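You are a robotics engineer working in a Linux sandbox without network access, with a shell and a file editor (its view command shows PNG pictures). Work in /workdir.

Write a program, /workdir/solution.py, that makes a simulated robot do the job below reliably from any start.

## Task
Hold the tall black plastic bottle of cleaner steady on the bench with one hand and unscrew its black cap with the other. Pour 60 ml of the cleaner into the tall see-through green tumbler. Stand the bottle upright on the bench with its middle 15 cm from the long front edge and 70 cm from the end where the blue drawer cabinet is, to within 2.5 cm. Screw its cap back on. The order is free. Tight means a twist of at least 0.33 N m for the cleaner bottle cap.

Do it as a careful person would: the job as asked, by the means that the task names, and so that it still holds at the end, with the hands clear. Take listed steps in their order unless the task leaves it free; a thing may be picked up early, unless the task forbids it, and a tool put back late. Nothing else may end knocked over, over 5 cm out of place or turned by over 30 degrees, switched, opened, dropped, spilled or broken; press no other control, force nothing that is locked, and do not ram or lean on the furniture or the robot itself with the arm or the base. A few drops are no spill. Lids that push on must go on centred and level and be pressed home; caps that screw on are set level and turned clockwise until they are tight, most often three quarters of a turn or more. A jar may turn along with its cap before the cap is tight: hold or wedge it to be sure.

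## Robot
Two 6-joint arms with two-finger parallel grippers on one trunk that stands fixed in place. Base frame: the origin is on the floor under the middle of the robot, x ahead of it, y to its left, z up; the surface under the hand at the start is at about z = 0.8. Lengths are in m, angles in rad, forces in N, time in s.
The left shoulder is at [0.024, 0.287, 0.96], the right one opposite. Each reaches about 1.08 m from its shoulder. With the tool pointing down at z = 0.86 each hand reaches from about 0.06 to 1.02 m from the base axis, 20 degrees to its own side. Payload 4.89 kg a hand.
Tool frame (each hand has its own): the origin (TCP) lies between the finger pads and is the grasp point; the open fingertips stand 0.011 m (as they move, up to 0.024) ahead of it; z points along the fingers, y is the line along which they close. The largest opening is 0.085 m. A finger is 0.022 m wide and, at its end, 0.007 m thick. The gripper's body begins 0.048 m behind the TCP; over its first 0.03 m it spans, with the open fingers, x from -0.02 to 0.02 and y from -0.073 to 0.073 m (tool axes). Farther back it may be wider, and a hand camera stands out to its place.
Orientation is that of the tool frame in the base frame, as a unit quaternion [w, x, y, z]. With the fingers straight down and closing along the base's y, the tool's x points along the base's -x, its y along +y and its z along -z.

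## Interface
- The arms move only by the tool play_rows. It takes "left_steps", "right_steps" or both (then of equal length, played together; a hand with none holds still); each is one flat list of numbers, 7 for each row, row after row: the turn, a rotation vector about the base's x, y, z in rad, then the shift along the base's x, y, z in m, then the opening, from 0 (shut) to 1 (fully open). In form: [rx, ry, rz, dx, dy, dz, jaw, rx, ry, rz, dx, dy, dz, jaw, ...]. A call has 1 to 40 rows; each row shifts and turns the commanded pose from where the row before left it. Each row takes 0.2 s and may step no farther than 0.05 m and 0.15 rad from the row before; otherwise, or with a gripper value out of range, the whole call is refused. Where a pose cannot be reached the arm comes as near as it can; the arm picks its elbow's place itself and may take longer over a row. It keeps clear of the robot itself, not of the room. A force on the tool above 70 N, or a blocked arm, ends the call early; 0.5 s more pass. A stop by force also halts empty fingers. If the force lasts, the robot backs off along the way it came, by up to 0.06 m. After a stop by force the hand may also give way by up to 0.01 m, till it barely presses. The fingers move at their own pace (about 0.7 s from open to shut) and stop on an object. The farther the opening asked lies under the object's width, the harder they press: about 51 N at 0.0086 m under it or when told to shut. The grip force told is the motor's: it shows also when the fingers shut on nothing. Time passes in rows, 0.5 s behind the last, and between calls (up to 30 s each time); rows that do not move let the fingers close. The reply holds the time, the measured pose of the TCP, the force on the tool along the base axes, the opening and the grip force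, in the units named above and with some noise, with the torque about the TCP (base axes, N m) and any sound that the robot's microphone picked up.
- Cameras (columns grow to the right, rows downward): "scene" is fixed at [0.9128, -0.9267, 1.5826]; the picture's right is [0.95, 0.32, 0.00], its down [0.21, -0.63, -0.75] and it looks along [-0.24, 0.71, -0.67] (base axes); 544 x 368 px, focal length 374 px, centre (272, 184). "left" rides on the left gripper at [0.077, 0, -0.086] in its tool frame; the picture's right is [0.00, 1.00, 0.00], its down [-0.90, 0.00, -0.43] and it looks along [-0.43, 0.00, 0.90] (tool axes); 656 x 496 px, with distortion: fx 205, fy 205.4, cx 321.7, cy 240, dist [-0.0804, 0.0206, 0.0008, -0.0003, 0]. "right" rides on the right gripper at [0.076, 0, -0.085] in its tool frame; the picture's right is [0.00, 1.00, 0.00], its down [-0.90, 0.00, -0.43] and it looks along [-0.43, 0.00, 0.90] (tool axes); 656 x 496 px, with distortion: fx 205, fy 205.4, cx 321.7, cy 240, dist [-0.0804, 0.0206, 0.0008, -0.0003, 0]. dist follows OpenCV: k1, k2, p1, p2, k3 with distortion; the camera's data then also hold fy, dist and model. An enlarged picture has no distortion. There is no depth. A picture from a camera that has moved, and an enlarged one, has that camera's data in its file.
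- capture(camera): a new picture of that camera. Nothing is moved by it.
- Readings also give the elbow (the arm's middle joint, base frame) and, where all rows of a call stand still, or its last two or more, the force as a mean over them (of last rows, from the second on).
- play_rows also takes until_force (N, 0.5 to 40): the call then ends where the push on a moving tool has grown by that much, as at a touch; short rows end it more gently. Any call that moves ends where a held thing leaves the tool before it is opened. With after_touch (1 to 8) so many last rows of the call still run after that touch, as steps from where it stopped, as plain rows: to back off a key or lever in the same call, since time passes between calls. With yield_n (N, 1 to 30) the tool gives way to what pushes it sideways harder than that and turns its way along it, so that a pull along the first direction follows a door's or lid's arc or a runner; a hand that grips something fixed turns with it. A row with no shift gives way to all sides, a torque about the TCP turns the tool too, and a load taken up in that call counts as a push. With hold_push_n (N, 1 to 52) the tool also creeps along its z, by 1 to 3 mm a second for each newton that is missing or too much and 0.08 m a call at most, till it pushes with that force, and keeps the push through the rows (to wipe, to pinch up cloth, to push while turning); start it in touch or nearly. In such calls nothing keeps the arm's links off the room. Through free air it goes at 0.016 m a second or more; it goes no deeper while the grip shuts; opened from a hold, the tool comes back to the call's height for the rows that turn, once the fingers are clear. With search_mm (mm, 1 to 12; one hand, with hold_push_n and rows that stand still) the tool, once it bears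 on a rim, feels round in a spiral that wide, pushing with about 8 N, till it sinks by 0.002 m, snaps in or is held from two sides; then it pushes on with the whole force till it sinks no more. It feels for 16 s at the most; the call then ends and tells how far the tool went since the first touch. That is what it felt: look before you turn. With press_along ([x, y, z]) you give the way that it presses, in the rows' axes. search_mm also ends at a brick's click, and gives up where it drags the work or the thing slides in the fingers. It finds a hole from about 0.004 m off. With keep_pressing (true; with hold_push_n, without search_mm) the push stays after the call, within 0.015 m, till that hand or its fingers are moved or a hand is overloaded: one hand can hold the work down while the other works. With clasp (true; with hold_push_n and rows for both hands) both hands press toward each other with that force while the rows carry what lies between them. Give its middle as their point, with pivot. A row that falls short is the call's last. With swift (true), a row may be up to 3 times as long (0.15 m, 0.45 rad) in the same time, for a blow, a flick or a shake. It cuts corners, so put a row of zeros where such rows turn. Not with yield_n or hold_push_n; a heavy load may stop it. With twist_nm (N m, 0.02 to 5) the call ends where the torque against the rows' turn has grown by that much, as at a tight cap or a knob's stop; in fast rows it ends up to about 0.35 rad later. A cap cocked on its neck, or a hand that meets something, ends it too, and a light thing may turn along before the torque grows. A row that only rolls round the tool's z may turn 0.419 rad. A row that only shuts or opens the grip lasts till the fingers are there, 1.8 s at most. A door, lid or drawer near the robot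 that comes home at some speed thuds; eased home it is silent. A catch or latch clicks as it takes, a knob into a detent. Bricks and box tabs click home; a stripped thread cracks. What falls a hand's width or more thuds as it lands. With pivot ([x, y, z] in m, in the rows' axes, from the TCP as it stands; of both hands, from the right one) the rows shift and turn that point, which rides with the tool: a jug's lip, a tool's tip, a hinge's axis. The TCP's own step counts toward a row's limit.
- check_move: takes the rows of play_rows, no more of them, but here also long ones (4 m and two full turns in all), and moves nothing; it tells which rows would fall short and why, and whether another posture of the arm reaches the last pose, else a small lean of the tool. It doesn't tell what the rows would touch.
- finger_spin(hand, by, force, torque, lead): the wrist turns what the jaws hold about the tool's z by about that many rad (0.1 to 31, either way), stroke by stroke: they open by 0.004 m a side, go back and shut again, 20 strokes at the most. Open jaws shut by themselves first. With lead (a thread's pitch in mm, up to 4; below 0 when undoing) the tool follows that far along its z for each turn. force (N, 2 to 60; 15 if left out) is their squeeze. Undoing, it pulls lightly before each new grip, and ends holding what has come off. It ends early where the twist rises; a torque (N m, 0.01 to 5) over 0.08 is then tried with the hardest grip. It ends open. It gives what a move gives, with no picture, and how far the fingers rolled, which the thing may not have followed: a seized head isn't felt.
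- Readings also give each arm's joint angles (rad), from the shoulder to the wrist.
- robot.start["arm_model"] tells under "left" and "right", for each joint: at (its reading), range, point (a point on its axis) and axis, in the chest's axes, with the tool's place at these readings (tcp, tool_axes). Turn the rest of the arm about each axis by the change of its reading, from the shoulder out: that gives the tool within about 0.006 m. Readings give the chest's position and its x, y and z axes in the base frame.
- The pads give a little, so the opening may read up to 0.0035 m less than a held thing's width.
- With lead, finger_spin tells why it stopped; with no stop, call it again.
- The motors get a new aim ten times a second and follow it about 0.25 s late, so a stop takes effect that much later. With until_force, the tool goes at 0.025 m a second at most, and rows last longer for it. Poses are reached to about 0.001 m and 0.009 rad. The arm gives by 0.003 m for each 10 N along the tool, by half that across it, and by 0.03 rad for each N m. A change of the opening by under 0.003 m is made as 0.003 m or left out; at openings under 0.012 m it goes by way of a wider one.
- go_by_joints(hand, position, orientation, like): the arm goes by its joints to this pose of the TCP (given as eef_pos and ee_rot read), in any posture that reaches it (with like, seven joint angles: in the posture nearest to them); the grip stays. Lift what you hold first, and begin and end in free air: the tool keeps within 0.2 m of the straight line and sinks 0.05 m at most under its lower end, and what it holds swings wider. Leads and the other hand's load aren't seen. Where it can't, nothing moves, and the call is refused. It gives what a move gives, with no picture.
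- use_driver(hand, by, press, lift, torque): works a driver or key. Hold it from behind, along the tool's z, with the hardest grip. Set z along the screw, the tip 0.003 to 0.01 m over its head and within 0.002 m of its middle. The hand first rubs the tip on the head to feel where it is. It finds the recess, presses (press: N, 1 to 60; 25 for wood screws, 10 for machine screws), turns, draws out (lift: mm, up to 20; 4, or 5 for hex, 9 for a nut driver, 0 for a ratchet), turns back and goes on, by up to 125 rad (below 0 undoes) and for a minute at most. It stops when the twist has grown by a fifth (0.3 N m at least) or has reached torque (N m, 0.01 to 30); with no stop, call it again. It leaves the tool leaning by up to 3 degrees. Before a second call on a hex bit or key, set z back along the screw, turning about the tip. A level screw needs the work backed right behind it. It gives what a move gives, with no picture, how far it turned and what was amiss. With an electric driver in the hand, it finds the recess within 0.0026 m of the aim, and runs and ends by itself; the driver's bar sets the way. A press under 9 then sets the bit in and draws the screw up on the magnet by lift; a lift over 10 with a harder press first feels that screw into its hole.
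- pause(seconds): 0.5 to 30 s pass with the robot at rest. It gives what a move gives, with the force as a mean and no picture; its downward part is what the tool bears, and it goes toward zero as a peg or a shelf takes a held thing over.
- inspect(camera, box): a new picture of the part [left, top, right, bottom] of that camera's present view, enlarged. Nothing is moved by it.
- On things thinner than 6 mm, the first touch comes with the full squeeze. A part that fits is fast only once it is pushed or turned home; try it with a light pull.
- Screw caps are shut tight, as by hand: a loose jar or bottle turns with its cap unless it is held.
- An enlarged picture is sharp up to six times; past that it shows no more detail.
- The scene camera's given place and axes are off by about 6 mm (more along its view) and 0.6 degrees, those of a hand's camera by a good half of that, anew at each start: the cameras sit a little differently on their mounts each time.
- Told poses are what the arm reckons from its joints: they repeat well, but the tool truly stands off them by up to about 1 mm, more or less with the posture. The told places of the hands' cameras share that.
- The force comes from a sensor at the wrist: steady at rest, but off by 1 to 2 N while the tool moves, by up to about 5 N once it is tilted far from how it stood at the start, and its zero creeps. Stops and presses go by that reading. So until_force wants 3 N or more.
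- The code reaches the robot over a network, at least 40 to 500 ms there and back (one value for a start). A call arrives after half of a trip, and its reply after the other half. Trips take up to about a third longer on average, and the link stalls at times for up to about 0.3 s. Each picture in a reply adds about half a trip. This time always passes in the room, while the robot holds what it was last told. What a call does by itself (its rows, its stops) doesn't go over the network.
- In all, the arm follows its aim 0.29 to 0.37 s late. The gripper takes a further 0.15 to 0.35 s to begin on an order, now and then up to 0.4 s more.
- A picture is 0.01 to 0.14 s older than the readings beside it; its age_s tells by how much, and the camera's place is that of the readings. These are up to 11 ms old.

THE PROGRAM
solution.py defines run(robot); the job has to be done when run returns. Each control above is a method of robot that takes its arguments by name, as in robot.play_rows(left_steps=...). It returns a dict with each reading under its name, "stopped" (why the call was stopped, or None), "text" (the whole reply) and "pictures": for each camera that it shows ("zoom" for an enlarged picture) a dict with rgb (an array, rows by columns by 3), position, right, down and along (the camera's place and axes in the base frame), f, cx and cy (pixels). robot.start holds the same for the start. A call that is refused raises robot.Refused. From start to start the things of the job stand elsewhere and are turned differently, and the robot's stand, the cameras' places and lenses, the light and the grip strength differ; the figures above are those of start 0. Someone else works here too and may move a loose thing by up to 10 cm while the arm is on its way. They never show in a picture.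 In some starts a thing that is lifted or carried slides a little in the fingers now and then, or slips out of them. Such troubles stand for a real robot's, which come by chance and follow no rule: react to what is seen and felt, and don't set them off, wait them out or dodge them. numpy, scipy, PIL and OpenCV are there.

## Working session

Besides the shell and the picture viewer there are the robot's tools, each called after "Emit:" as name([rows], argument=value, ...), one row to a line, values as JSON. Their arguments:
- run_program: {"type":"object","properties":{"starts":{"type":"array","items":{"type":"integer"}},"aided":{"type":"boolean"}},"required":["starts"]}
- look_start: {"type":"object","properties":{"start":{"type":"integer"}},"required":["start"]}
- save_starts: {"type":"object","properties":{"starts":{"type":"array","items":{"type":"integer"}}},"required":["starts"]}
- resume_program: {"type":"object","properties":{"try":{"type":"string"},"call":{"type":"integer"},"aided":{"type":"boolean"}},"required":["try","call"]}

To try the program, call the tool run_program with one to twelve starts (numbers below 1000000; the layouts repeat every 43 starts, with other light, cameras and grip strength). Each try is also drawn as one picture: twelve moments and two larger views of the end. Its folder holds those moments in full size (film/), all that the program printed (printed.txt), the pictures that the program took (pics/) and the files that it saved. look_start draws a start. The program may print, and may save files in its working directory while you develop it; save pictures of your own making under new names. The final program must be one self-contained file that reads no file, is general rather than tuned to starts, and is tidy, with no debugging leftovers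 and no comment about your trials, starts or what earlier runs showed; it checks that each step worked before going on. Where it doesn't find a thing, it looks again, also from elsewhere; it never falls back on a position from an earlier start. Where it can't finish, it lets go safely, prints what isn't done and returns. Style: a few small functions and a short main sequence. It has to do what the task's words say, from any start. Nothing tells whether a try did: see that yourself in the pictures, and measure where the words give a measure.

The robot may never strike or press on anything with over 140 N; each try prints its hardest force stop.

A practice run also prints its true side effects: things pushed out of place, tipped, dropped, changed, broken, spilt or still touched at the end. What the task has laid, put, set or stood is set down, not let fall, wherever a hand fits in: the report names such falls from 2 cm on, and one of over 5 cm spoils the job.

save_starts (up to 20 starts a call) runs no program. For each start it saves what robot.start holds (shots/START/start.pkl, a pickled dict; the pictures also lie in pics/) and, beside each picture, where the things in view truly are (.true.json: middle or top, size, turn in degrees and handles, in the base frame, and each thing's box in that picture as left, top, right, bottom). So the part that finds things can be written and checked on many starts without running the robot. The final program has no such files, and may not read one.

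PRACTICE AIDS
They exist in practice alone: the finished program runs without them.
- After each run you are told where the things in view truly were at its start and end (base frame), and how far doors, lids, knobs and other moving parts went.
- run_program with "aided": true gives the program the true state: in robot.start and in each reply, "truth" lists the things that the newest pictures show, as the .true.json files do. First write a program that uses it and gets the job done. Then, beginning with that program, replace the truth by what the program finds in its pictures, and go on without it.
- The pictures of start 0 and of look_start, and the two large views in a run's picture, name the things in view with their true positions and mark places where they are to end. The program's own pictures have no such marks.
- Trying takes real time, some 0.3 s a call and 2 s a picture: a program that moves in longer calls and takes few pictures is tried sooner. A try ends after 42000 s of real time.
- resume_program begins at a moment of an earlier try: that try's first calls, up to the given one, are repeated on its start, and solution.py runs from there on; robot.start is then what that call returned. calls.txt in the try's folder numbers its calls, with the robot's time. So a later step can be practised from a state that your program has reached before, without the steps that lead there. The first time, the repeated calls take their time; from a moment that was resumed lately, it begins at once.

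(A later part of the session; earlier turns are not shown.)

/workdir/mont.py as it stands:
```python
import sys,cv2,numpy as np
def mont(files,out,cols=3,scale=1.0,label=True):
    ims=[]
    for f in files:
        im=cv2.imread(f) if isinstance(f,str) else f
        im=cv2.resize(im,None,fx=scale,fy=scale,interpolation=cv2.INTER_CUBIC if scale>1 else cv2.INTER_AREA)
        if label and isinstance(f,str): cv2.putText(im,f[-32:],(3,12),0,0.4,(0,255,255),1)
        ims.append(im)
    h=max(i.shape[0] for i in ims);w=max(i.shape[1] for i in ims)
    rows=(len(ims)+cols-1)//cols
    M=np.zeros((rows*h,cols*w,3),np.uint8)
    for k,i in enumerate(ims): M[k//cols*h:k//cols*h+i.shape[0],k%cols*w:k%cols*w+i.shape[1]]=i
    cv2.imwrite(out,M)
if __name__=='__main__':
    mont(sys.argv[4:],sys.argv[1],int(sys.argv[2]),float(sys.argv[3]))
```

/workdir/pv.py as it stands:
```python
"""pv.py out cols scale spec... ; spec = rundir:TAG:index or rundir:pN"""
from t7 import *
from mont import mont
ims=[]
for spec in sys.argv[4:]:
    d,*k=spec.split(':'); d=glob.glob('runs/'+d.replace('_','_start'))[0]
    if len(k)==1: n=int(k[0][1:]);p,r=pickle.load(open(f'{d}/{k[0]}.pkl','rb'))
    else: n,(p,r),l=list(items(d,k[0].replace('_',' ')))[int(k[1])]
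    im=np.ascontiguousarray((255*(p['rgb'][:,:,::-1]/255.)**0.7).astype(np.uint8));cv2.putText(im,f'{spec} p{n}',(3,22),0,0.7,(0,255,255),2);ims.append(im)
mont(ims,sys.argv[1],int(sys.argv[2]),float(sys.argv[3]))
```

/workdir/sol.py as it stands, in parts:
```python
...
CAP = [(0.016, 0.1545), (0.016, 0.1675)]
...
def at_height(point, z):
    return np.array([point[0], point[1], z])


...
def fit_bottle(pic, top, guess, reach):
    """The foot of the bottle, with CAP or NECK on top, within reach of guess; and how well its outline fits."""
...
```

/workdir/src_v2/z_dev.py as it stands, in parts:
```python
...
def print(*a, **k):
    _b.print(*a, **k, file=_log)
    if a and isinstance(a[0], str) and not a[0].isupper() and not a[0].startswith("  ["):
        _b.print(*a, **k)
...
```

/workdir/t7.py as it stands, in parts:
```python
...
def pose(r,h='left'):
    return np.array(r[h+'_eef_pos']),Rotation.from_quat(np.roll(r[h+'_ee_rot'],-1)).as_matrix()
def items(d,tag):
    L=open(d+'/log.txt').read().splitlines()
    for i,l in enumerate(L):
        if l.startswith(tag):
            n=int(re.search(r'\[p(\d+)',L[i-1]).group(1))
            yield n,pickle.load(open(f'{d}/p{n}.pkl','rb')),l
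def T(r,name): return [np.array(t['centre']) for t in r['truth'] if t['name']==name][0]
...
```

View /workdir/v/a.png

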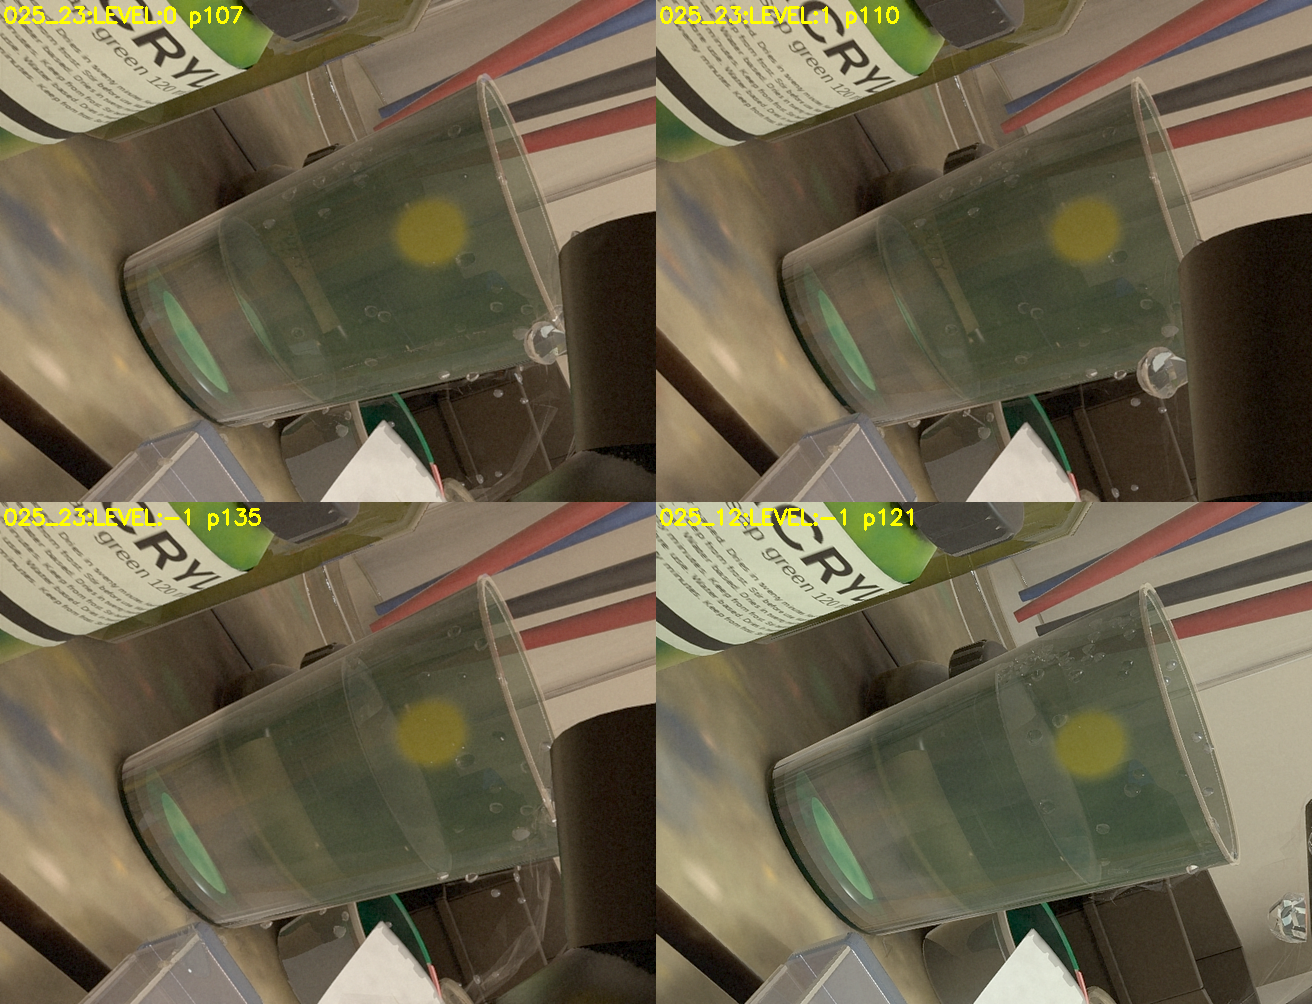

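```bash
cd /workdir; cat > t16.py <<'E'
from t7 import *
for d in sorted(glob.glob(sys.argv[1])):
    out=[]
    for n,(p,r),l in list(items(d,'BOTTLE'))[-3:]:
        f=at_height(T(r,'cleaner bottle'),0.8); here,ax=pose(r,'right')
        fs=[fit_bottle(p,CAP,f+ax@o,0.03)[1] for o in ([0.13,0,0],[0.03,0.11,0],[0.03,-0.11,0])]
        v=np.array([float(x) for x in re.findall(r'-?\d+\.\d*',l)])
        out.append(f"{v[3]:.2f} {(v[:2]-f[:2])*1000} "+'/'.join(f'{x:.2f}' for x in fs))
    print(d[5:],' | '.join(out))
E
python3 t16.py 'runs/025_*'; python3 pv.py v/a.png 3 0.75 025_24:BOTTLE:2 025_24:BOTTLE:3 025_24:BOTTLE:-1 025_12:PART_cap:0 025_16:PART_cap:0 025_24:PART_cap:0
```

```text
025_start12 0.65 [0.1 1.1] 0.11/0.26/0.14 | 0.69 [-0.3  1.8] 0.11/0.25/0.13 | 0.67 [0.2 1.3] 0.11/0.26/0.13
025_start13 0.63 [-1.4  0.5] 0.08/0.25/0.13 | 0.66 [-0.7  0.5] 0.08/0.22/0.12 | 0.63 [-0.7  0.5] 0.07/0.26/0.12
025_start16 0.55 [0.  0.7] 0.08/0.26/0.10 | 0.59 [-0.4  0. ] 0.10/0.29/0.15 | 0.55 [-0.4  0. ] 0.10/0.26/0.14
025_start21 0.64 [0.5 1.6] 0.11/0.26/0.12 | 0.69 [0.5 0.8] 0.11/0.23/0.12 | 0.66 [0.5 0.8] 0.11/0.25/0.12
025_start22 0.58 [ 0.  -0.9] 0.06/0.25/0.14 | 0.64 [-1.1 -0.1] 0.05/0.20/0.14 | 0.60 [-1.1 -0.6] 0.06/0.25/0.14
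025_start23 0.50 [ 2.2 -0.3] 0.09/0.23/0.11 | 0.52 [ 1.1 -0.5] 0.10/0.25/0.10 | 0.50 [ 1.1 -0.5] 0.10/0.24/0.10
025_start24 0.39 [-0.4 -1.3] 0.09/0.24/0.12 | 0.42 [ 1.8 -3.9] 0.07/0.24/0.11 | 0.41 [-0.7  0.1] 0.07/0.24/0.11
025_start25 0.56 [0.8 0. ] 0.07/0.25/0.13 | 0.61 [ 1.1 -0.1] 0.07/0.20/0.12 | 0.55 [ 0.6 -0.1] 0.07/0.25/0.11
```

View /workdir/v/a.png

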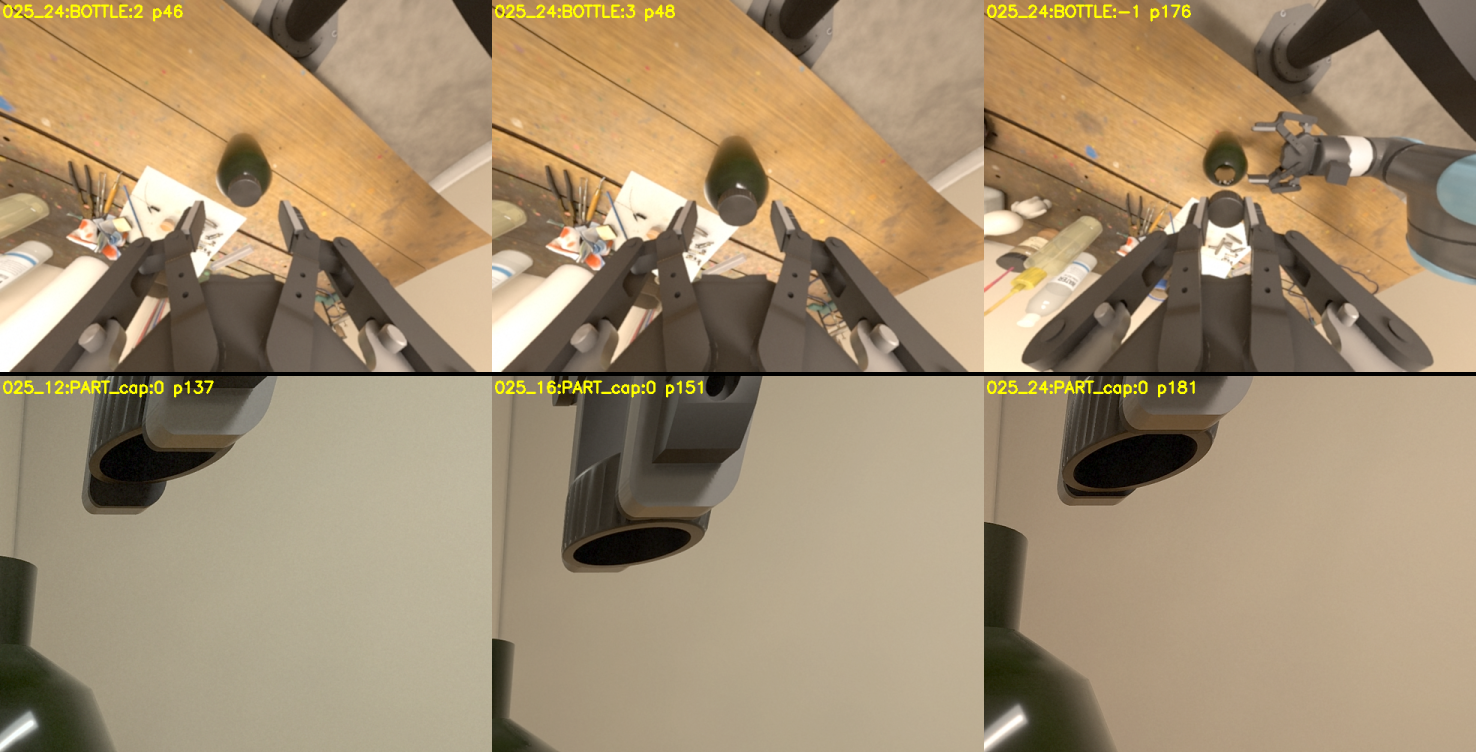

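```bash
cd /workdir && wc -l src/*.py && cat build.sh && cat src/a_head.py src/e_rig.py
```

```text
   48 src/a_head.py
  199 src/b_vision.py
   69 src/c_vision2.py
   56 src/d_flow.py
  118 src/e_rig.py
  421 src/f_steps.py
   34 src/z_dev.py
  945 total
cd /workdir; cat src/[a-f]_*.py > sol.py
if [ "$1" = final ]; then grep -vE '^\s*print\("([A-Z]+"|dip:)' sol.py > solution.py; else cat sol.py src/z_dev.py > solution.py; fi
python3 -c "import solution"; rm -f log.txt
"""Unscrew the cleaner bottle, pour 60 ml into the green tumbler, stand the bottle at its place and cap it.

The right hand works from above: it measures the bench, brings the bottle and handles the cap.
The left hand works from the side: it holds the bottle, pours, and reads the level in the tumbler.
Lengths are in m, angles in rad, amounts in ml.
"""
import cv2
import numpy as np
from scipy.ndimage import gaussian_filter, map_coordinates
from scipy.optimize import brentq, minimize
from scipy.spatial.transform import Rotation

# The job.
AMOUNT = 60.0
FROM_FRONT, FROM_END = 0.15, 0.70
TWIST = 0.5

# The things; their shapes are (radius, height over the foot).
UP = np.array([0.0, 0.0, 1.0])
BENCH_Z = 0.80
BODY = [(0.034, 0.0), (0.034, 0.130), (0.0245, 0.146), (0.0123, 0.153)]
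NECK = [(0.0123, 0.153), (0.0123, 0.165)]
CAP = [(0.016, 0.1545), (0.016, 0.1675)]
NECK_RADIUS, BOTTLE_HEIGHT = NECK[1]
WALL, EMPTY_GRAMS, PITCH_MM = 0.001, 52, 3
TUMBLER_INSIDE = [(0.0168, 0.004), (0.0234, 0.0915)]
RIM_RADIUS, RIM_HEIGHT = 0.02465, 0.0915

# The grips: heights over the bottle's foot, and the middle of its mouth in the left tool's axes.
ROW_TIME, FULL_OPENING = 0.2, 0.085
CAP_GRIP, BODY_GRIP, BODY_OPENING = 0.177, 0.075, 0.055
MOUTH = np.array([BOTTLE_HEIGHT - BODY_GRIP, 0, -0.011])
HOLD_YAW, POUR_YAW = -1.0, -0.8
CAP_YAW = HOLD_YAW + np.pi / 2
CARRY_Z, LOOK_HEIGHT = 1.0, 0.25

# The pour: the flow is WEIR * head ** 2, and at a smaller head than BRISK_HEAD it tends to run down the neck.
WEIR, BRISK_HEAD, LIP_BACK = 3.1e5, 0.0062, 0.004


class Failure(Exception):
    """A step that could not be done."""


class Slip(Failure):
    """What a hand holds has left it, or slid too far in it."""


# ---------------------------------------------------------------- the robot

def turned(axis, angle):
    return Rotation.from_rotvec(angle * np.asarray(axis, float)).as_matrix()


def from_above(yaw):
    """Tool axes that point down; at yaw 0 the camera is on the robot's side."""
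    return turned(UP, yaw) @ np.diag([-1.0, 1.0, -1.0])


def from_side(yaw, pitch=0.0, tilt=0.0):
    """Tool axes that point toward yaw, camera on top; tilt tips a held bottle to the left."""
    level = np.array([[0.0, 0.0, 1.0], [0.0, -1.0, 0.0], [1.0, 0.0, 0.0]])
    return turned(UP, yaw) @ turned([0, 1, 0], pitch) @ level @ turned(UP, -tilt)


class Rig:
    """The robot with its latest readings, its commanded poses and what is known of its cameras."""

    def __init__(self, robot):
        self.robot, self.now, hands = robot, robot.start, ("left", "right")
        self.aim = {hand: self.pose(hand) for hand in hands}
        self.jaw = {hand: min(1.0, self.width(hand) / FULL_OPENING) for hand in hands}
        self.lens = {hand: (robot.start["pictures"][hand], *self.pose(hand)) for hand in hands}
        self.camera_error = {hand: np.zeros(3) for hand in hands}

    def call(self, name, **arguments):
        reply = getattr(self.robot, name)(**arguments)
        self.now = {**self.now, **reply}
        return reply

    def pose(self, hand):
        turn = Rotation.from_quat(np.roll(self.now[hand + "_ee_rot"], -1))
        return np.array(self.now[hand + "_eef_pos"]), turn.as_matrix()

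    def width(self, hand):
        return self.now[hand + "_width"]

    def holds(self, hand):
        """Whether the left fingers are shut on the bottle's body, or the right ones on its cap."""
        low, high = (0.060, 0.070) if hand == "left" else (0.028, 0.036)
        return low < self.width(hand) < high and self.jaw[hand] * FULL_OPENING < low

    def play(self, hand, poses, **options):
        """Go through (position, axes) poses, one a row. Returns why it stopped, or None."""
        rows = [[*Rotation.from_matrix(b[1] @ a[1].T).as_rotvec(), *(b[0] - a[0]), self.jaw[hand]]
                for a, b in zip([self.aim[hand], *poses], poses)]
        for first in range(0, len(rows), 40):
            steps = np.ravel(rows[first:first + 40]).tolist()
            stopped = self.call("play_rows", **{hand + "_steps": steps}, **options)["stopped"]
            if stopped:
                break
        self.aim[hand] = self.pose(hand) if stopped or "hold_push_n" in options else poses[-1]
        if stopped and "left the tool" in stopped:
            raise Slip(f"the {hand} hand lost its hold")
        return stopped

    def line(self, hand, position, axes=None, step=0.04, swing=0.12):
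        """The poses of a straight way from where the hand is."""
        here, now = self.aim[hand]
        turn = np.zeros(3) if axes is None else Rotation.from_matrix(axes @ now.T).as_rotvec()
        count = int(max(np.linalg.norm(position - here) / step, np.linalg.norm(turn) / swing)) + 1
        return [(here + k / count * (position - here), turned(turn, k / count) @ now) for k in range(1, count + 1)]

    def move(self, hand, position, axes=None, step=0.04, swing=0.12):
        """Go straight through free air, and arrive."""
        stopped = self.play(hand, self.line(hand, position, axes, step, swing))
        if stopped or np.linalg.norm(self.pose(hand)[0] - position) > 0.01:
            raise Failure(f"the {hand} hand did not get to {np.round(position, 2)}: {stopped or 'out of reach'}")

    def shift(self, hand, by, step=0.02):
        self.move(hand, self.aim[hand][0] + by, step=step)

    def feel(self, hand, position, force):
        """Go slowly toward position; true if it was stopped on the way, as by a touch."""
        axes = self.aim[hand][1]
        stopped = self.play(hand, self.line(hand, position, step=0.003), until_force=force)
        self.aim[hand] = self.aim[hand][0], axes
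        return bool(stopped)

    def grip(self, hand, opening):
        self.jaw[hand] = opening / FULL_OPENING
        self.play(hand, [self.aim[hand]])

    def spin(self, by, torque):
        """Turn the cap along its thread with the right hand."""
        reply = self.call("finger_spin", hand="right", by=by, force=30, torque=torque, lead=np.sign(by) * PITCH_MM)
        self.aim["right"] = self.pose("right")
        print("SPIN", reply["stopped"], reply.get("fingers rolled"), self.pose("right")[0], self.width("right"), self.width("left"))
        return reply

    def load(self, hand):
        """The downward force on the hand, averaged over many small moves, since each leaves another error."""
        forces = []
        for k in range(24):
            self.shift(hand, 0.004 * (-1) ** k * UP)
            forces.append(-self.now[hand + "_ft_force"][2])
        print("LOAD", hand, np.mean(forces), np.std(forces))
        return np.mean(forces)

    def look(self, hand, points=None):
        """A picture from the hand's camera: whole, or enlarged to just hold these points."""
        here, axes = self.pose(hand)
        lens, then, axes_then = self.lens[hand]
        pixels = np.array([np.nan]) if points is None else project(lens, (points - here) @ axes @ axes_then.T + then)
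        if np.isfinite(pixels).any():
            size = np.array(lens["rgb"].shape[1::-1])
            low, high = np.clip(np.nanmin(pixels, 0), 0, size), np.clip(np.nanmax(pixels, 0), 0, size)
            half = size * max(((high - low) / size).max(), 1 / 6) / 2
            middle = np.clip((low + high) / 2, half, size - half)
            box = [int(edge) for edge in (*(middle - half), *(middle + half))]
            pic = self.call("inspect", camera=hand, box=box)["pictures"]["zoom"]
        else:
            pic = self.call("capture", camera=hand)["pictures"][hand]
        return {**pic, "position": pic["position"] - axes @ self.camera_error[hand]}
```

```bash
cd /workdir && cat src/f_steps.py
```

```text
# ---------------------------------------------------------------- finding things

def find_goal(rig):
    """Measure the bench's front edge and cabinet end from above its corner; returns the bottle's place."""
    rough = [front_edge(rig.robot.start["pictures"][hand]) for hand in ("left", "right")]
    x, y = np.mean([edge[1] for edge in rough if edge] or [0.35]) + 0.14, -0.6
    for _ in range(6):
        rig.move("right", np.array([x, y, 1.12]), from_above(0))
        pic = rig.look("right")
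        front = front_edge(pic)
        end = front and end_edge(pic, front)
        print("EDGES", front, end)
        if not end:
            x, y = x + (0 if front else 0.04), max(y - 0.12, -0.9)
            continue
        corner = np.linalg.solve([front[0], end[0]], [front[1], end[1]])
        if abs(y - corner[1] - 0.1) < 0.07:
            rig.move("right", np.array([x, min(y + 0.55, -0.25), 1.12]))
            front = front_edge(rig.look("right")) or front
            print("MIDDLE", front)
            return at_height(np.linalg.solve([front[0], end[0]], [front[1] + FROM_FRONT, end[1] + FROM_END]), BENCH_Z)
        x, y = corner + [0.14, 0.1]
    raise Failure("the bench's corner was not found")


def search_tumbler(rig, views, middle, reach):
    """Look round middle from one pose of the left hand after another; returns the middle of the tumbler's rim."""
    for position, axes in views:
        rig.move("left", position, axes, step=0.02, swing=0.06)
        for spot in spot_rims(rig.look("left", drum(middle, reach)), middle, reach, 4):
            pic = rig.look("left", drum(spot, 0.045, 0.07))
            rim, score = fit_rim(pic, spot, 0.012)
            print("RIM", spot, rim, score, greenness(pic, rim))
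            if score > 0.45 and greenness(pic, rim) > 0.01:
                return rim
    raise Failure("the tumbler was not found")


def find_tumbler(rig, goal):
    """Turn the left hand to its sideways posture and search the back of the bench with it."""
    views = [(np.array([0.62, y, 1.15]), from_side(yaw, 0.35)) for y, yaw in ((0.32, -0.4), (0.2, -0.1), (0.25, -0.8))]
    rig.call("go_by_joints", hand="left", position=views[0][0].tolist(), like=[-0.2, 0, 0, 2.0, 0.3, -1.1, 0],
             orientation=np.roll(Rotation.from_matrix(views[0][1]).as_quat(), 1).tolist())
    rig.aim["left"] = views[0]
    rim = search_tumbler(rig, views, at_height(goal + [0.4, 0.25, 0], BENCH_Z + RIM_HEIGHT), 0.24)
    rig.move("left", np.array([0.6, 0.42, 1.1]), from_side(-0.2))
    return rim


def find_bottle(rig, top):
    """The foot of the bottle, with CAP or NECK on top, on which two pictures from above agree."""
    pics = []
    for x, y in ((0.5, -0.25), (0.5, -0.05), (0.6, -0.2), (0.45, 0.05), (0.55, -0.35)):
        rig.move("right", np.array([x, y, 1.17]), from_above(0))
        pics = pics[-1:] + [rig.look("right")]
        for spot in spot_bottle(pics) if len(pics) == 2 else []:
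            (other, first), (foot, second) = (fit_bottle(pic, top, spot, 0.03) for pic in pics)
            print("FOUND", other, first, foot, second)
            if first + second > 0.85 and np.linalg.norm(foot - other) < 0.015:
                return foot
    raise Failure("the bottle was not found standing")


def see_bottle(rig, top, guess):
    """The standing bottle's foot, as the right camera shows it near guess; or None."""
    foot, score = fit_bottle(rig.look("right"), top, guess, 0.03)
    print("BOTTLE", foot, score)
    return foot if score > 0.28 else None


def see_part(rig, profile, guess, turn, ways, least):
    """The top of the neck or cap, as the left camera shows it near guess; or None."""
    top, score = fit_part(rig.look("left", drum(guess, 0.035, 0.035, 0.035)), profile, guess, turn, ways, 0.018)
    print("PART", "cap" if profile is CAP else "neck", top, top - guess, score)
    return top if score > least else None


def see_mouth(rig):
    """The middle of the held bottle's mouth in the left tool's axes."""
    for _ in range(2):
        here, axes = rig.pose("left")
        mouth = see_part(rig, NECK, here + axes @ MOUTH, axes[:, [1, 2, 0]], np.eye(3), 0.45)
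        if mouth is not None and rig.holds("left"):
            print("MOUTH", (mouth - here) @ axes)
            return (mouth - here) @ axes
        rig.shift("left", 0.02 * UP)
    raise Slip("the bottle's neck is not where it should be in the left hand")


# ---------------------------------------------------------------- bringing the bottle

def centre_over_bottle(rig, foot):
    """Look down on the bottle from two sides, which also gives the right camera's own error. Returns its foot."""
    sides = from_above(CAP_YAW - 2.4), from_above(CAP_YAW)
    for _ in range(5):
        seen = []
        for axes in sides:
            rig.move("right", foot + LOOK_HEIGHT * UP, axes, swing=0.14)
            seen.append(see_bottle(rig, CAP, foot))
        if seen[0] is None or seen[1] is None:
            foot = find_bottle(rig, CAP)
            continue
        error = np.append(np.linalg.solve((sides[0] - sides[1])[:2, :2], (seen[0] - seen[1])[:2]), 0)
        print("ERROR", error)
        if np.linalg.norm(error) < 0.012 and np.linalg.norm(seen[1] - foot) < 0.025:
            rig.camera_error["right"] += error
            return seen[1] - sides[1] @ error
        foot = seen[1]
    raise Failure("the bottle's place could not be measured")


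def take_by_cap(rig, foot):
    """Come down over the standing bottle and close the right hand on its cap; false if it is not there."""
    for height in (0.205, CAP_GRIP):
        touched = rig.feel("right", foot + height * UP, 4)
        seen = see_bottle(rig, CAP, foot)
        if touched or seen is None or np.linalg.norm(seen - foot) > 0.008:
            return False
    rig.grip("right", 0)
    return rig.holds("right")


def release_cap(rig):
    """Open the right hand and raise it. A small roll on the way frees a cap that clings to a pad."""
    rig.grip("right", 0.038)
    here, axes = rig.aim["right"]
    rig.move("right", here, axes @ turned(UP, 0.2), swing=0.05)
    rig.grip("right", 0.065)
    rig.move("right", at_height(here, BENCH_Z + LOOK_HEIGHT), axes, step=0.012)


def bring_bottle(rig, goal):
    """Carry the shut bottle by its cap to the goal, where both hands reach it. Returns about how much it holds."""
    rig.grip("right", 0.065)
    for _ in range(5):
        foot = centre_over_bottle(rig, find_bottle(rig, CAP))
        tare, volume = rig.load("right"), 0
        try:
            if take_by_cap(rig, foot):
                rig.shift("right", 0.016 * UP, step=0.006)
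                volume = (rig.load("right") - tare) / 9.81 * 1000 - EMPTY_GRAMS
                rig.move("right", goal + (CAP_GRIP + 0.016) * UP, step=0.015)
                rig.feel("right", goal + (CAP_GRIP - 0.012) * UP, 5)
        except Slip as slip:
            print(f"Taking the bottle again: {slip}.")
        brought = rig.holds("right") and volume > AMOUNT
        print("SET", rig.pose("right")[0], volume)
        release_cap(rig)
        if brought:
            return volume
    raise Failure("the bottle could not be carried to its place")


# ---------------------------------------------------------------- holding it

def body_grip(foot, back=0.0):
    """The left hand's pose on the standing bottle's body, or so far back from it."""
    axes = from_side(HOLD_YAW)
    return foot + BOTTLE_HEIGHT * UP - axes @ (MOUTH + [0, 0, back]), axes


def upright(rig):
    """Whether the left hand is turned so that a bottle in it is upright."""
    return rig.aim["left"][1][2, 0] > 0.99


def look_down(rig, top, guess):
    """The foot of the bottle, seen from straight above; it is looked for near guess first."""
    for _ in range(5):
        rig.move("right", guess + LOOK_HEIGHT * UP, from_above(CAP_YAW), step=0.02)
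        foot = see_bottle(rig, top, guess)
        if foot is not None and np.linalg.norm(foot - guess) < 0.015:
            return foot
        guess = find_bottle(rig, top) if foot is None else foot
    raise Failure("the bottle's place could not be measured")


def hold_bottle(rig, top, foot):
    """Close the left hand round the bottle that stands near foot, guided by the right camera. Returns its foot."""
    for _ in range(4):
        foot = look_down(rig, top, foot)
        rig.move("left", *body_grip(foot, 0.12), step=0.03)
        rig.move("left", *body_grip(foot, 0.07), step=0.02)
        seen = see_bottle(rig, top, foot)
        if seen is not None and np.linalg.norm(seen - foot) < 0.005:
            rig.move("left", *body_grip(foot), step=0.005)
            rig.grip("left", BODY_OPENING)
            if rig.holds("left"):
                return foot
            rig.grip("left", FULL_OPENING)
        rig.move("left", *body_grip(foot, 0.12), step=0.015)
    raise Failure("the left hand could not take the bottle")


def hold_afresh(rig):
    """Let the open bottle settle flat on the bench and take it again. Returns its foot."""
    here, axes = rig.pose("left")
    if not upright(rig):
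        raise Failure("the bottle has fallen out of the hand")
    rig.grip("left", FULL_OPENING)
    rig.shift("left", -0.12 * axes[:, 2], step=0.015)
    return hold_bottle(rig, NECK, at_height(here + axes @ MOUTH, BENCH_Z))


def lift_bottle(rig):
    rig.move("left", at_height(rig.aim["left"][0], CARRY_Z), step=0.008)


def stand_bottle(rig, goal):
    """Stand the open bottle at the goal, whatever way it has slid in the hand, and keep hold of it. Returns its foot."""
    grip, axes = body_grip(goal)
    for _ in range(4):
        try:
            if rig.holds("left"):
                lift_bottle(rig)
                rig.move("left", at_height(grip, CARRY_Z), axes, step=0.02, swing=0.05)
                rig.feel("left", grip - 0.02 * UP, 6)
        except Slip as slip:
            print(f"Taking the bottle again: {slip}.")
        foot = hold_afresh(rig)
        print("STAND", foot - goal)
        if np.linalg.norm(foot - goal) < 0.01:
            return foot
    raise Failure("the bottle could not be stood at its place")


# ---------------------------------------------------------------- the cap

def roll_back(rig):
    """Undo the right wrist's roll, the way round that its joint allows."""
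    joints = rig.now["right_joint angles"]
    here, axes = rig.aim["right"]
    rig.play("right", [(here, axes @ turned(UP, k / 16 * (joints[0] - CAP_YAW - joints[6]))) for k in range(1, 17)])


def spin_off(rig, seat):
    """Unscrew the cap and lift it clear of the neck."""
    for _ in range(3):
        rig.spin(-12, 1.5)
        if abs(rig.width("right") - 2 * CAP[0][0]) < 0.004:
            rig.jaw["right"] = 0.0
            rig.move("right", seat + 0.03 * UP, step=0.008)
            roll_back(rig)
            return
    raise Failure("the cap does not come off")


def cap_aside(rig, foot):
    rig.move("right", foot + [0, -0.18, CAP_GRIP + 0.03], from_above(CAP_YAW), step=0.02)


def unscrew(rig, foot):
    """Hold the bottle with the left hand, take the cap off with the right and keep it aside."""
    rig.move("left", body_grip(foot, 0.13)[0] + [0.05, 0.05, 0.12], from_side(HOLD_YAW))
    foot = hold_bottle(rig, CAP, foot)
    rig.move("right", foot + CAP_GRIP * UP, from_above(CAP_YAW), step=0.008)
    spin_off(rig, foot + CAP_GRIP * UP)
    cap_aside(rig, foot)


def see_cap(rig, foot):
    """How far the cap has slid in the fingers. The neck, whose place is known, gives the left camera's own error."""
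    mouth, ways = foot + BOTTLE_HEIGHT * UP, from_above(CAP_YAW).T[[0, 2]]
    for aside in ([0.04, 0.05, 0.05], [0.03, -0.05, 0.07]):
        rig.move("right", foot + CAP_GRIP * UP + from_side(HOLD_YAW) @ aside, from_above(CAP_YAW), step=0.02)
        neck = see_part(rig, NECK, mouth, np.eye(3), np.eye(3), 0.45)
        error = 0 if neck is None else ways @ (neck - mouth) @ ways
        top = rig.pose("right")[0] + (CAP[1][1] - CAP_GRIP) * UP + error
        seen = see_part(rig, CAP, top, np.eye(3), ways, 0.3)
        if seen is not None and rig.holds("right"):
            return seen - top
    raise Failure("the cap is not seen in the right hand")


def screw_on(rig, foot):
    """Set the cap on the neck by feel, let it settle level, and turn it until it is tight."""
    seat = foot + CAP_GRIP * UP
    for _ in range(4):
        slid = see_cap(rig, foot)
        rig.move("right", at_height(seat - slid, seat[2] + 0.04), step=0.02)
        rig.move("right", seat - slid + 0.015 * UP, step=0.008)
        rig.play("right", [rig.aim["right"]] * 6, hold_push_n=6, search_mm=7)
        cap = rig.pose("right")[0] + slid
        print("SEATED", cap - seat, slid)
        if cap[2] > seat[2] + 0.0075:
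            rig.shift("right", 0.04 * UP, step=0.008)
            continue
        rig.grip("right", 0.048)
        rig.move("right", at_height(seat, seat[2] + 0.003), from_above(CAP_YAW), step=0.005)
        reply = rig.spin(12, TWIST)
        if "torque asked" in (reply["stopped"] or "") and abs(reply["fingers rolled"]) > 3.5:
            rig.grip("right", 0.06)
            return
        spin_off(rig, seat)
    raise Failure("the cap could not be screwed on")


# ---------------------------------------------------------------- pouring

def pour_pose(rim, mouth, tilt, lift=0.0):
    """The left hand's pose that has the bottle's lip just over the tumbler at this tilt."""
    axes = from_side(POUR_YAW, tilt=tilt)
    lip = rim + LIP_BACK * from_side(POUR_YAW)[:, 1] + (lip_height(tilt) + lift) * UP
    return lip - axes @ (mouth - [0, NECK_RADIUS, 0]), axes


def face_tumbler(rig, rim):
    """Carry the bottle upright to well in front of the tumbler and look for it again. Returns its rim."""
    lift_bottle(rig)
    views = [(at_height(rim + [-0.3, aside, 0], CARRY_Z), from_side(POUR_YAW)) for aside in (0, -0.12, 0.1)]
    return search_tumbler(rig, views, rim, 0.14)


def aim_lip(rig, rim, rest):
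    """Bring the lip down over the tumbler by sight, at a tilt that does not pour yet. Returns rim and mouth."""
    for _ in range(4):
        mouth = MOUTH
        for lift in (0.06, 0.02):
            rig.move("left", *pour_pose(rim, mouth, rest, lift), step=0.012, swing=0.04)
            mouth = see_mouth(rig)
            seen, score = fit_rim(rig.look("left", drum(rim, 0.045, 0.06, 0.01)), rim, 0.02)
            print("NEAR", seen, score)
            if score < 0.33:
                break
            rim = seen
        else:
            rig.move("left", *pour_pose(rim, mouth, rest), step=0.006)
            return rim, mouth
        rim = face_tumbler(rig, rim)
    raise Failure("the lip could not be brought over the tumbler")


def gauge(rig, rim):
    """Back away, to see the liquid's surface at the flat angle where it shines, and read the amount."""
    rig.shift("left", from_side(POUR_YAW) @ [0, 0.05, -0.17], step=0.015)
    for _ in range(2):
        rig.call("pause", seconds=3)
        level = read_level(rig.look("left", drum(rim, 0.032, 0.095, 0.01)), rim)
        if level is not None:
            return level
        rig.shift("left", from_side(POUR_YAW) @ [0, 0.015, -0.05], step=0.015)
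    return None


def reach_tumbler(rig, goal, rim, rest):
    """Get the lip over the tumbler; a bottle that slips on the way is stood down and taken again."""
    for _ in range(4):
        try:
            return aim_lip(rig, face_tumbler(rig, rim) if upright(rig) else rim, rest)
        except Slip as slip:
            print(f"Taking the bottle again: {slip}.")
            cap_aside(rig, stand_bottle(rig, goal))
    raise Failure("the bottle keeps slipping")


def pour(rig, goal, rim, volume):
    """Pour in brisk dips; the level after each tells how full the bottle really is. Returns the amount poured."""
    rest = min(tilt_for(volume, 0) - 0.12, 1.35)
    poured, most = 0.0, 30
    for _ in range(7):
        rim, mouth = reach_tumbler(rig, goal, rim, rest)
        tilts = plan_dip(volume, rest, min(AMOUNT - 0.5 - poured, most))
        stopped = rig.play("left", [pour_pose(rim, mouth, tilt) for tilt in tilts[[0, 0, 0, *range(len(tilts))]]])
        if stopped:
            raise Failure(f"the pour was stopped: {stopped}")
        rig.call("pause", seconds=3)
        level = gauge(rig, rim)
        print("DIP", [round(volume, 1), np.round(tilts, 4).tolist(), round(outflow(volume, tilts), 1), level])
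        print("dip: volume", round(volume), "expected", round(outflow(volume, tilts), 1), "level", level)
        if level is None and poured:
            raise Failure("the level in the tumbler cannot be read")
        level, most = (14.0, 28) if level is None else (level, 42)
        if level > AMOUNT - 3.5:
            return level
        gain, poured = max(level - poured, 1), level
        volume = solve(lambda before: outflow(before, tilts), gain, volume - 100, volume + 100) - gain
    raise Failure(f"only {poured:.0f} ml came out")


# ---------------------------------------------------------------- the job

def let_go(rig):
    """Set down whatever a hand still holds in the air, open both hands and take them clear."""
    for hand, opening, lowest in (("right", 0.06, BENCH_Z + 0.02), ("left", FULL_OPENING, BENCH_Z + 0.055)):
        try:
            here = rig.aim[hand][0]
            if rig.holds(hand) and here[2] > BENCH_Z + BODY_GRIP + 0.003:
                if hand == "right":
                    cap_aside(rig, at_height(here, BENCH_Z))
                elif not upright(rig):
                    rig.move(hand, at_height(here - [0.2, 0, 0], CARRY_Z), from_side(POUR_YAW), step=0.015, swing=0.05)
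                rig.feel(hand, at_height(rig.aim[hand][0], lowest), 5)
            rig.grip(hand, opening)
            rig.shift(hand, -0.11 * rig.aim[hand][1][:, 2])
        except (Failure, rig.robot.Refused) as trouble:
            print(f"The {hand} hand could not get clear: {trouble}.")


def run(robot):
    rig = Rig(robot)
    undone = ["unscrewing the cap", "pouring 60 ml", "standing the bottle at its place", "screwing the cap on"]
    try:
        goal = find_goal(rig)
        print("GOAL", goal)
        rim = find_tumbler(rig, goal)
        volume = bring_bottle(rig, goal)
        unscrew(rig, goal)
        undone.remove("unscrewing the cap")
        try:
            print(f"Poured {pour(rig, goal, rim, volume):.0f} ml.")
            undone.remove("pouring 60 ml")
        except Failure as trouble:
            print(f"Trouble: {trouble}.")
        foot = stand_bottle(rig, goal)
        undone.remove("standing the bottle at its place")
        screw_on(rig, foot)
        undone.remove("screwing the cap on")
    except (Failure, robot.Refused) as trouble:
        print(f"Trouble: {trouble}.")
    let_go(rig)
    print("Not done: " + ", ".join(undone) + "." if undone else "Done.")
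```

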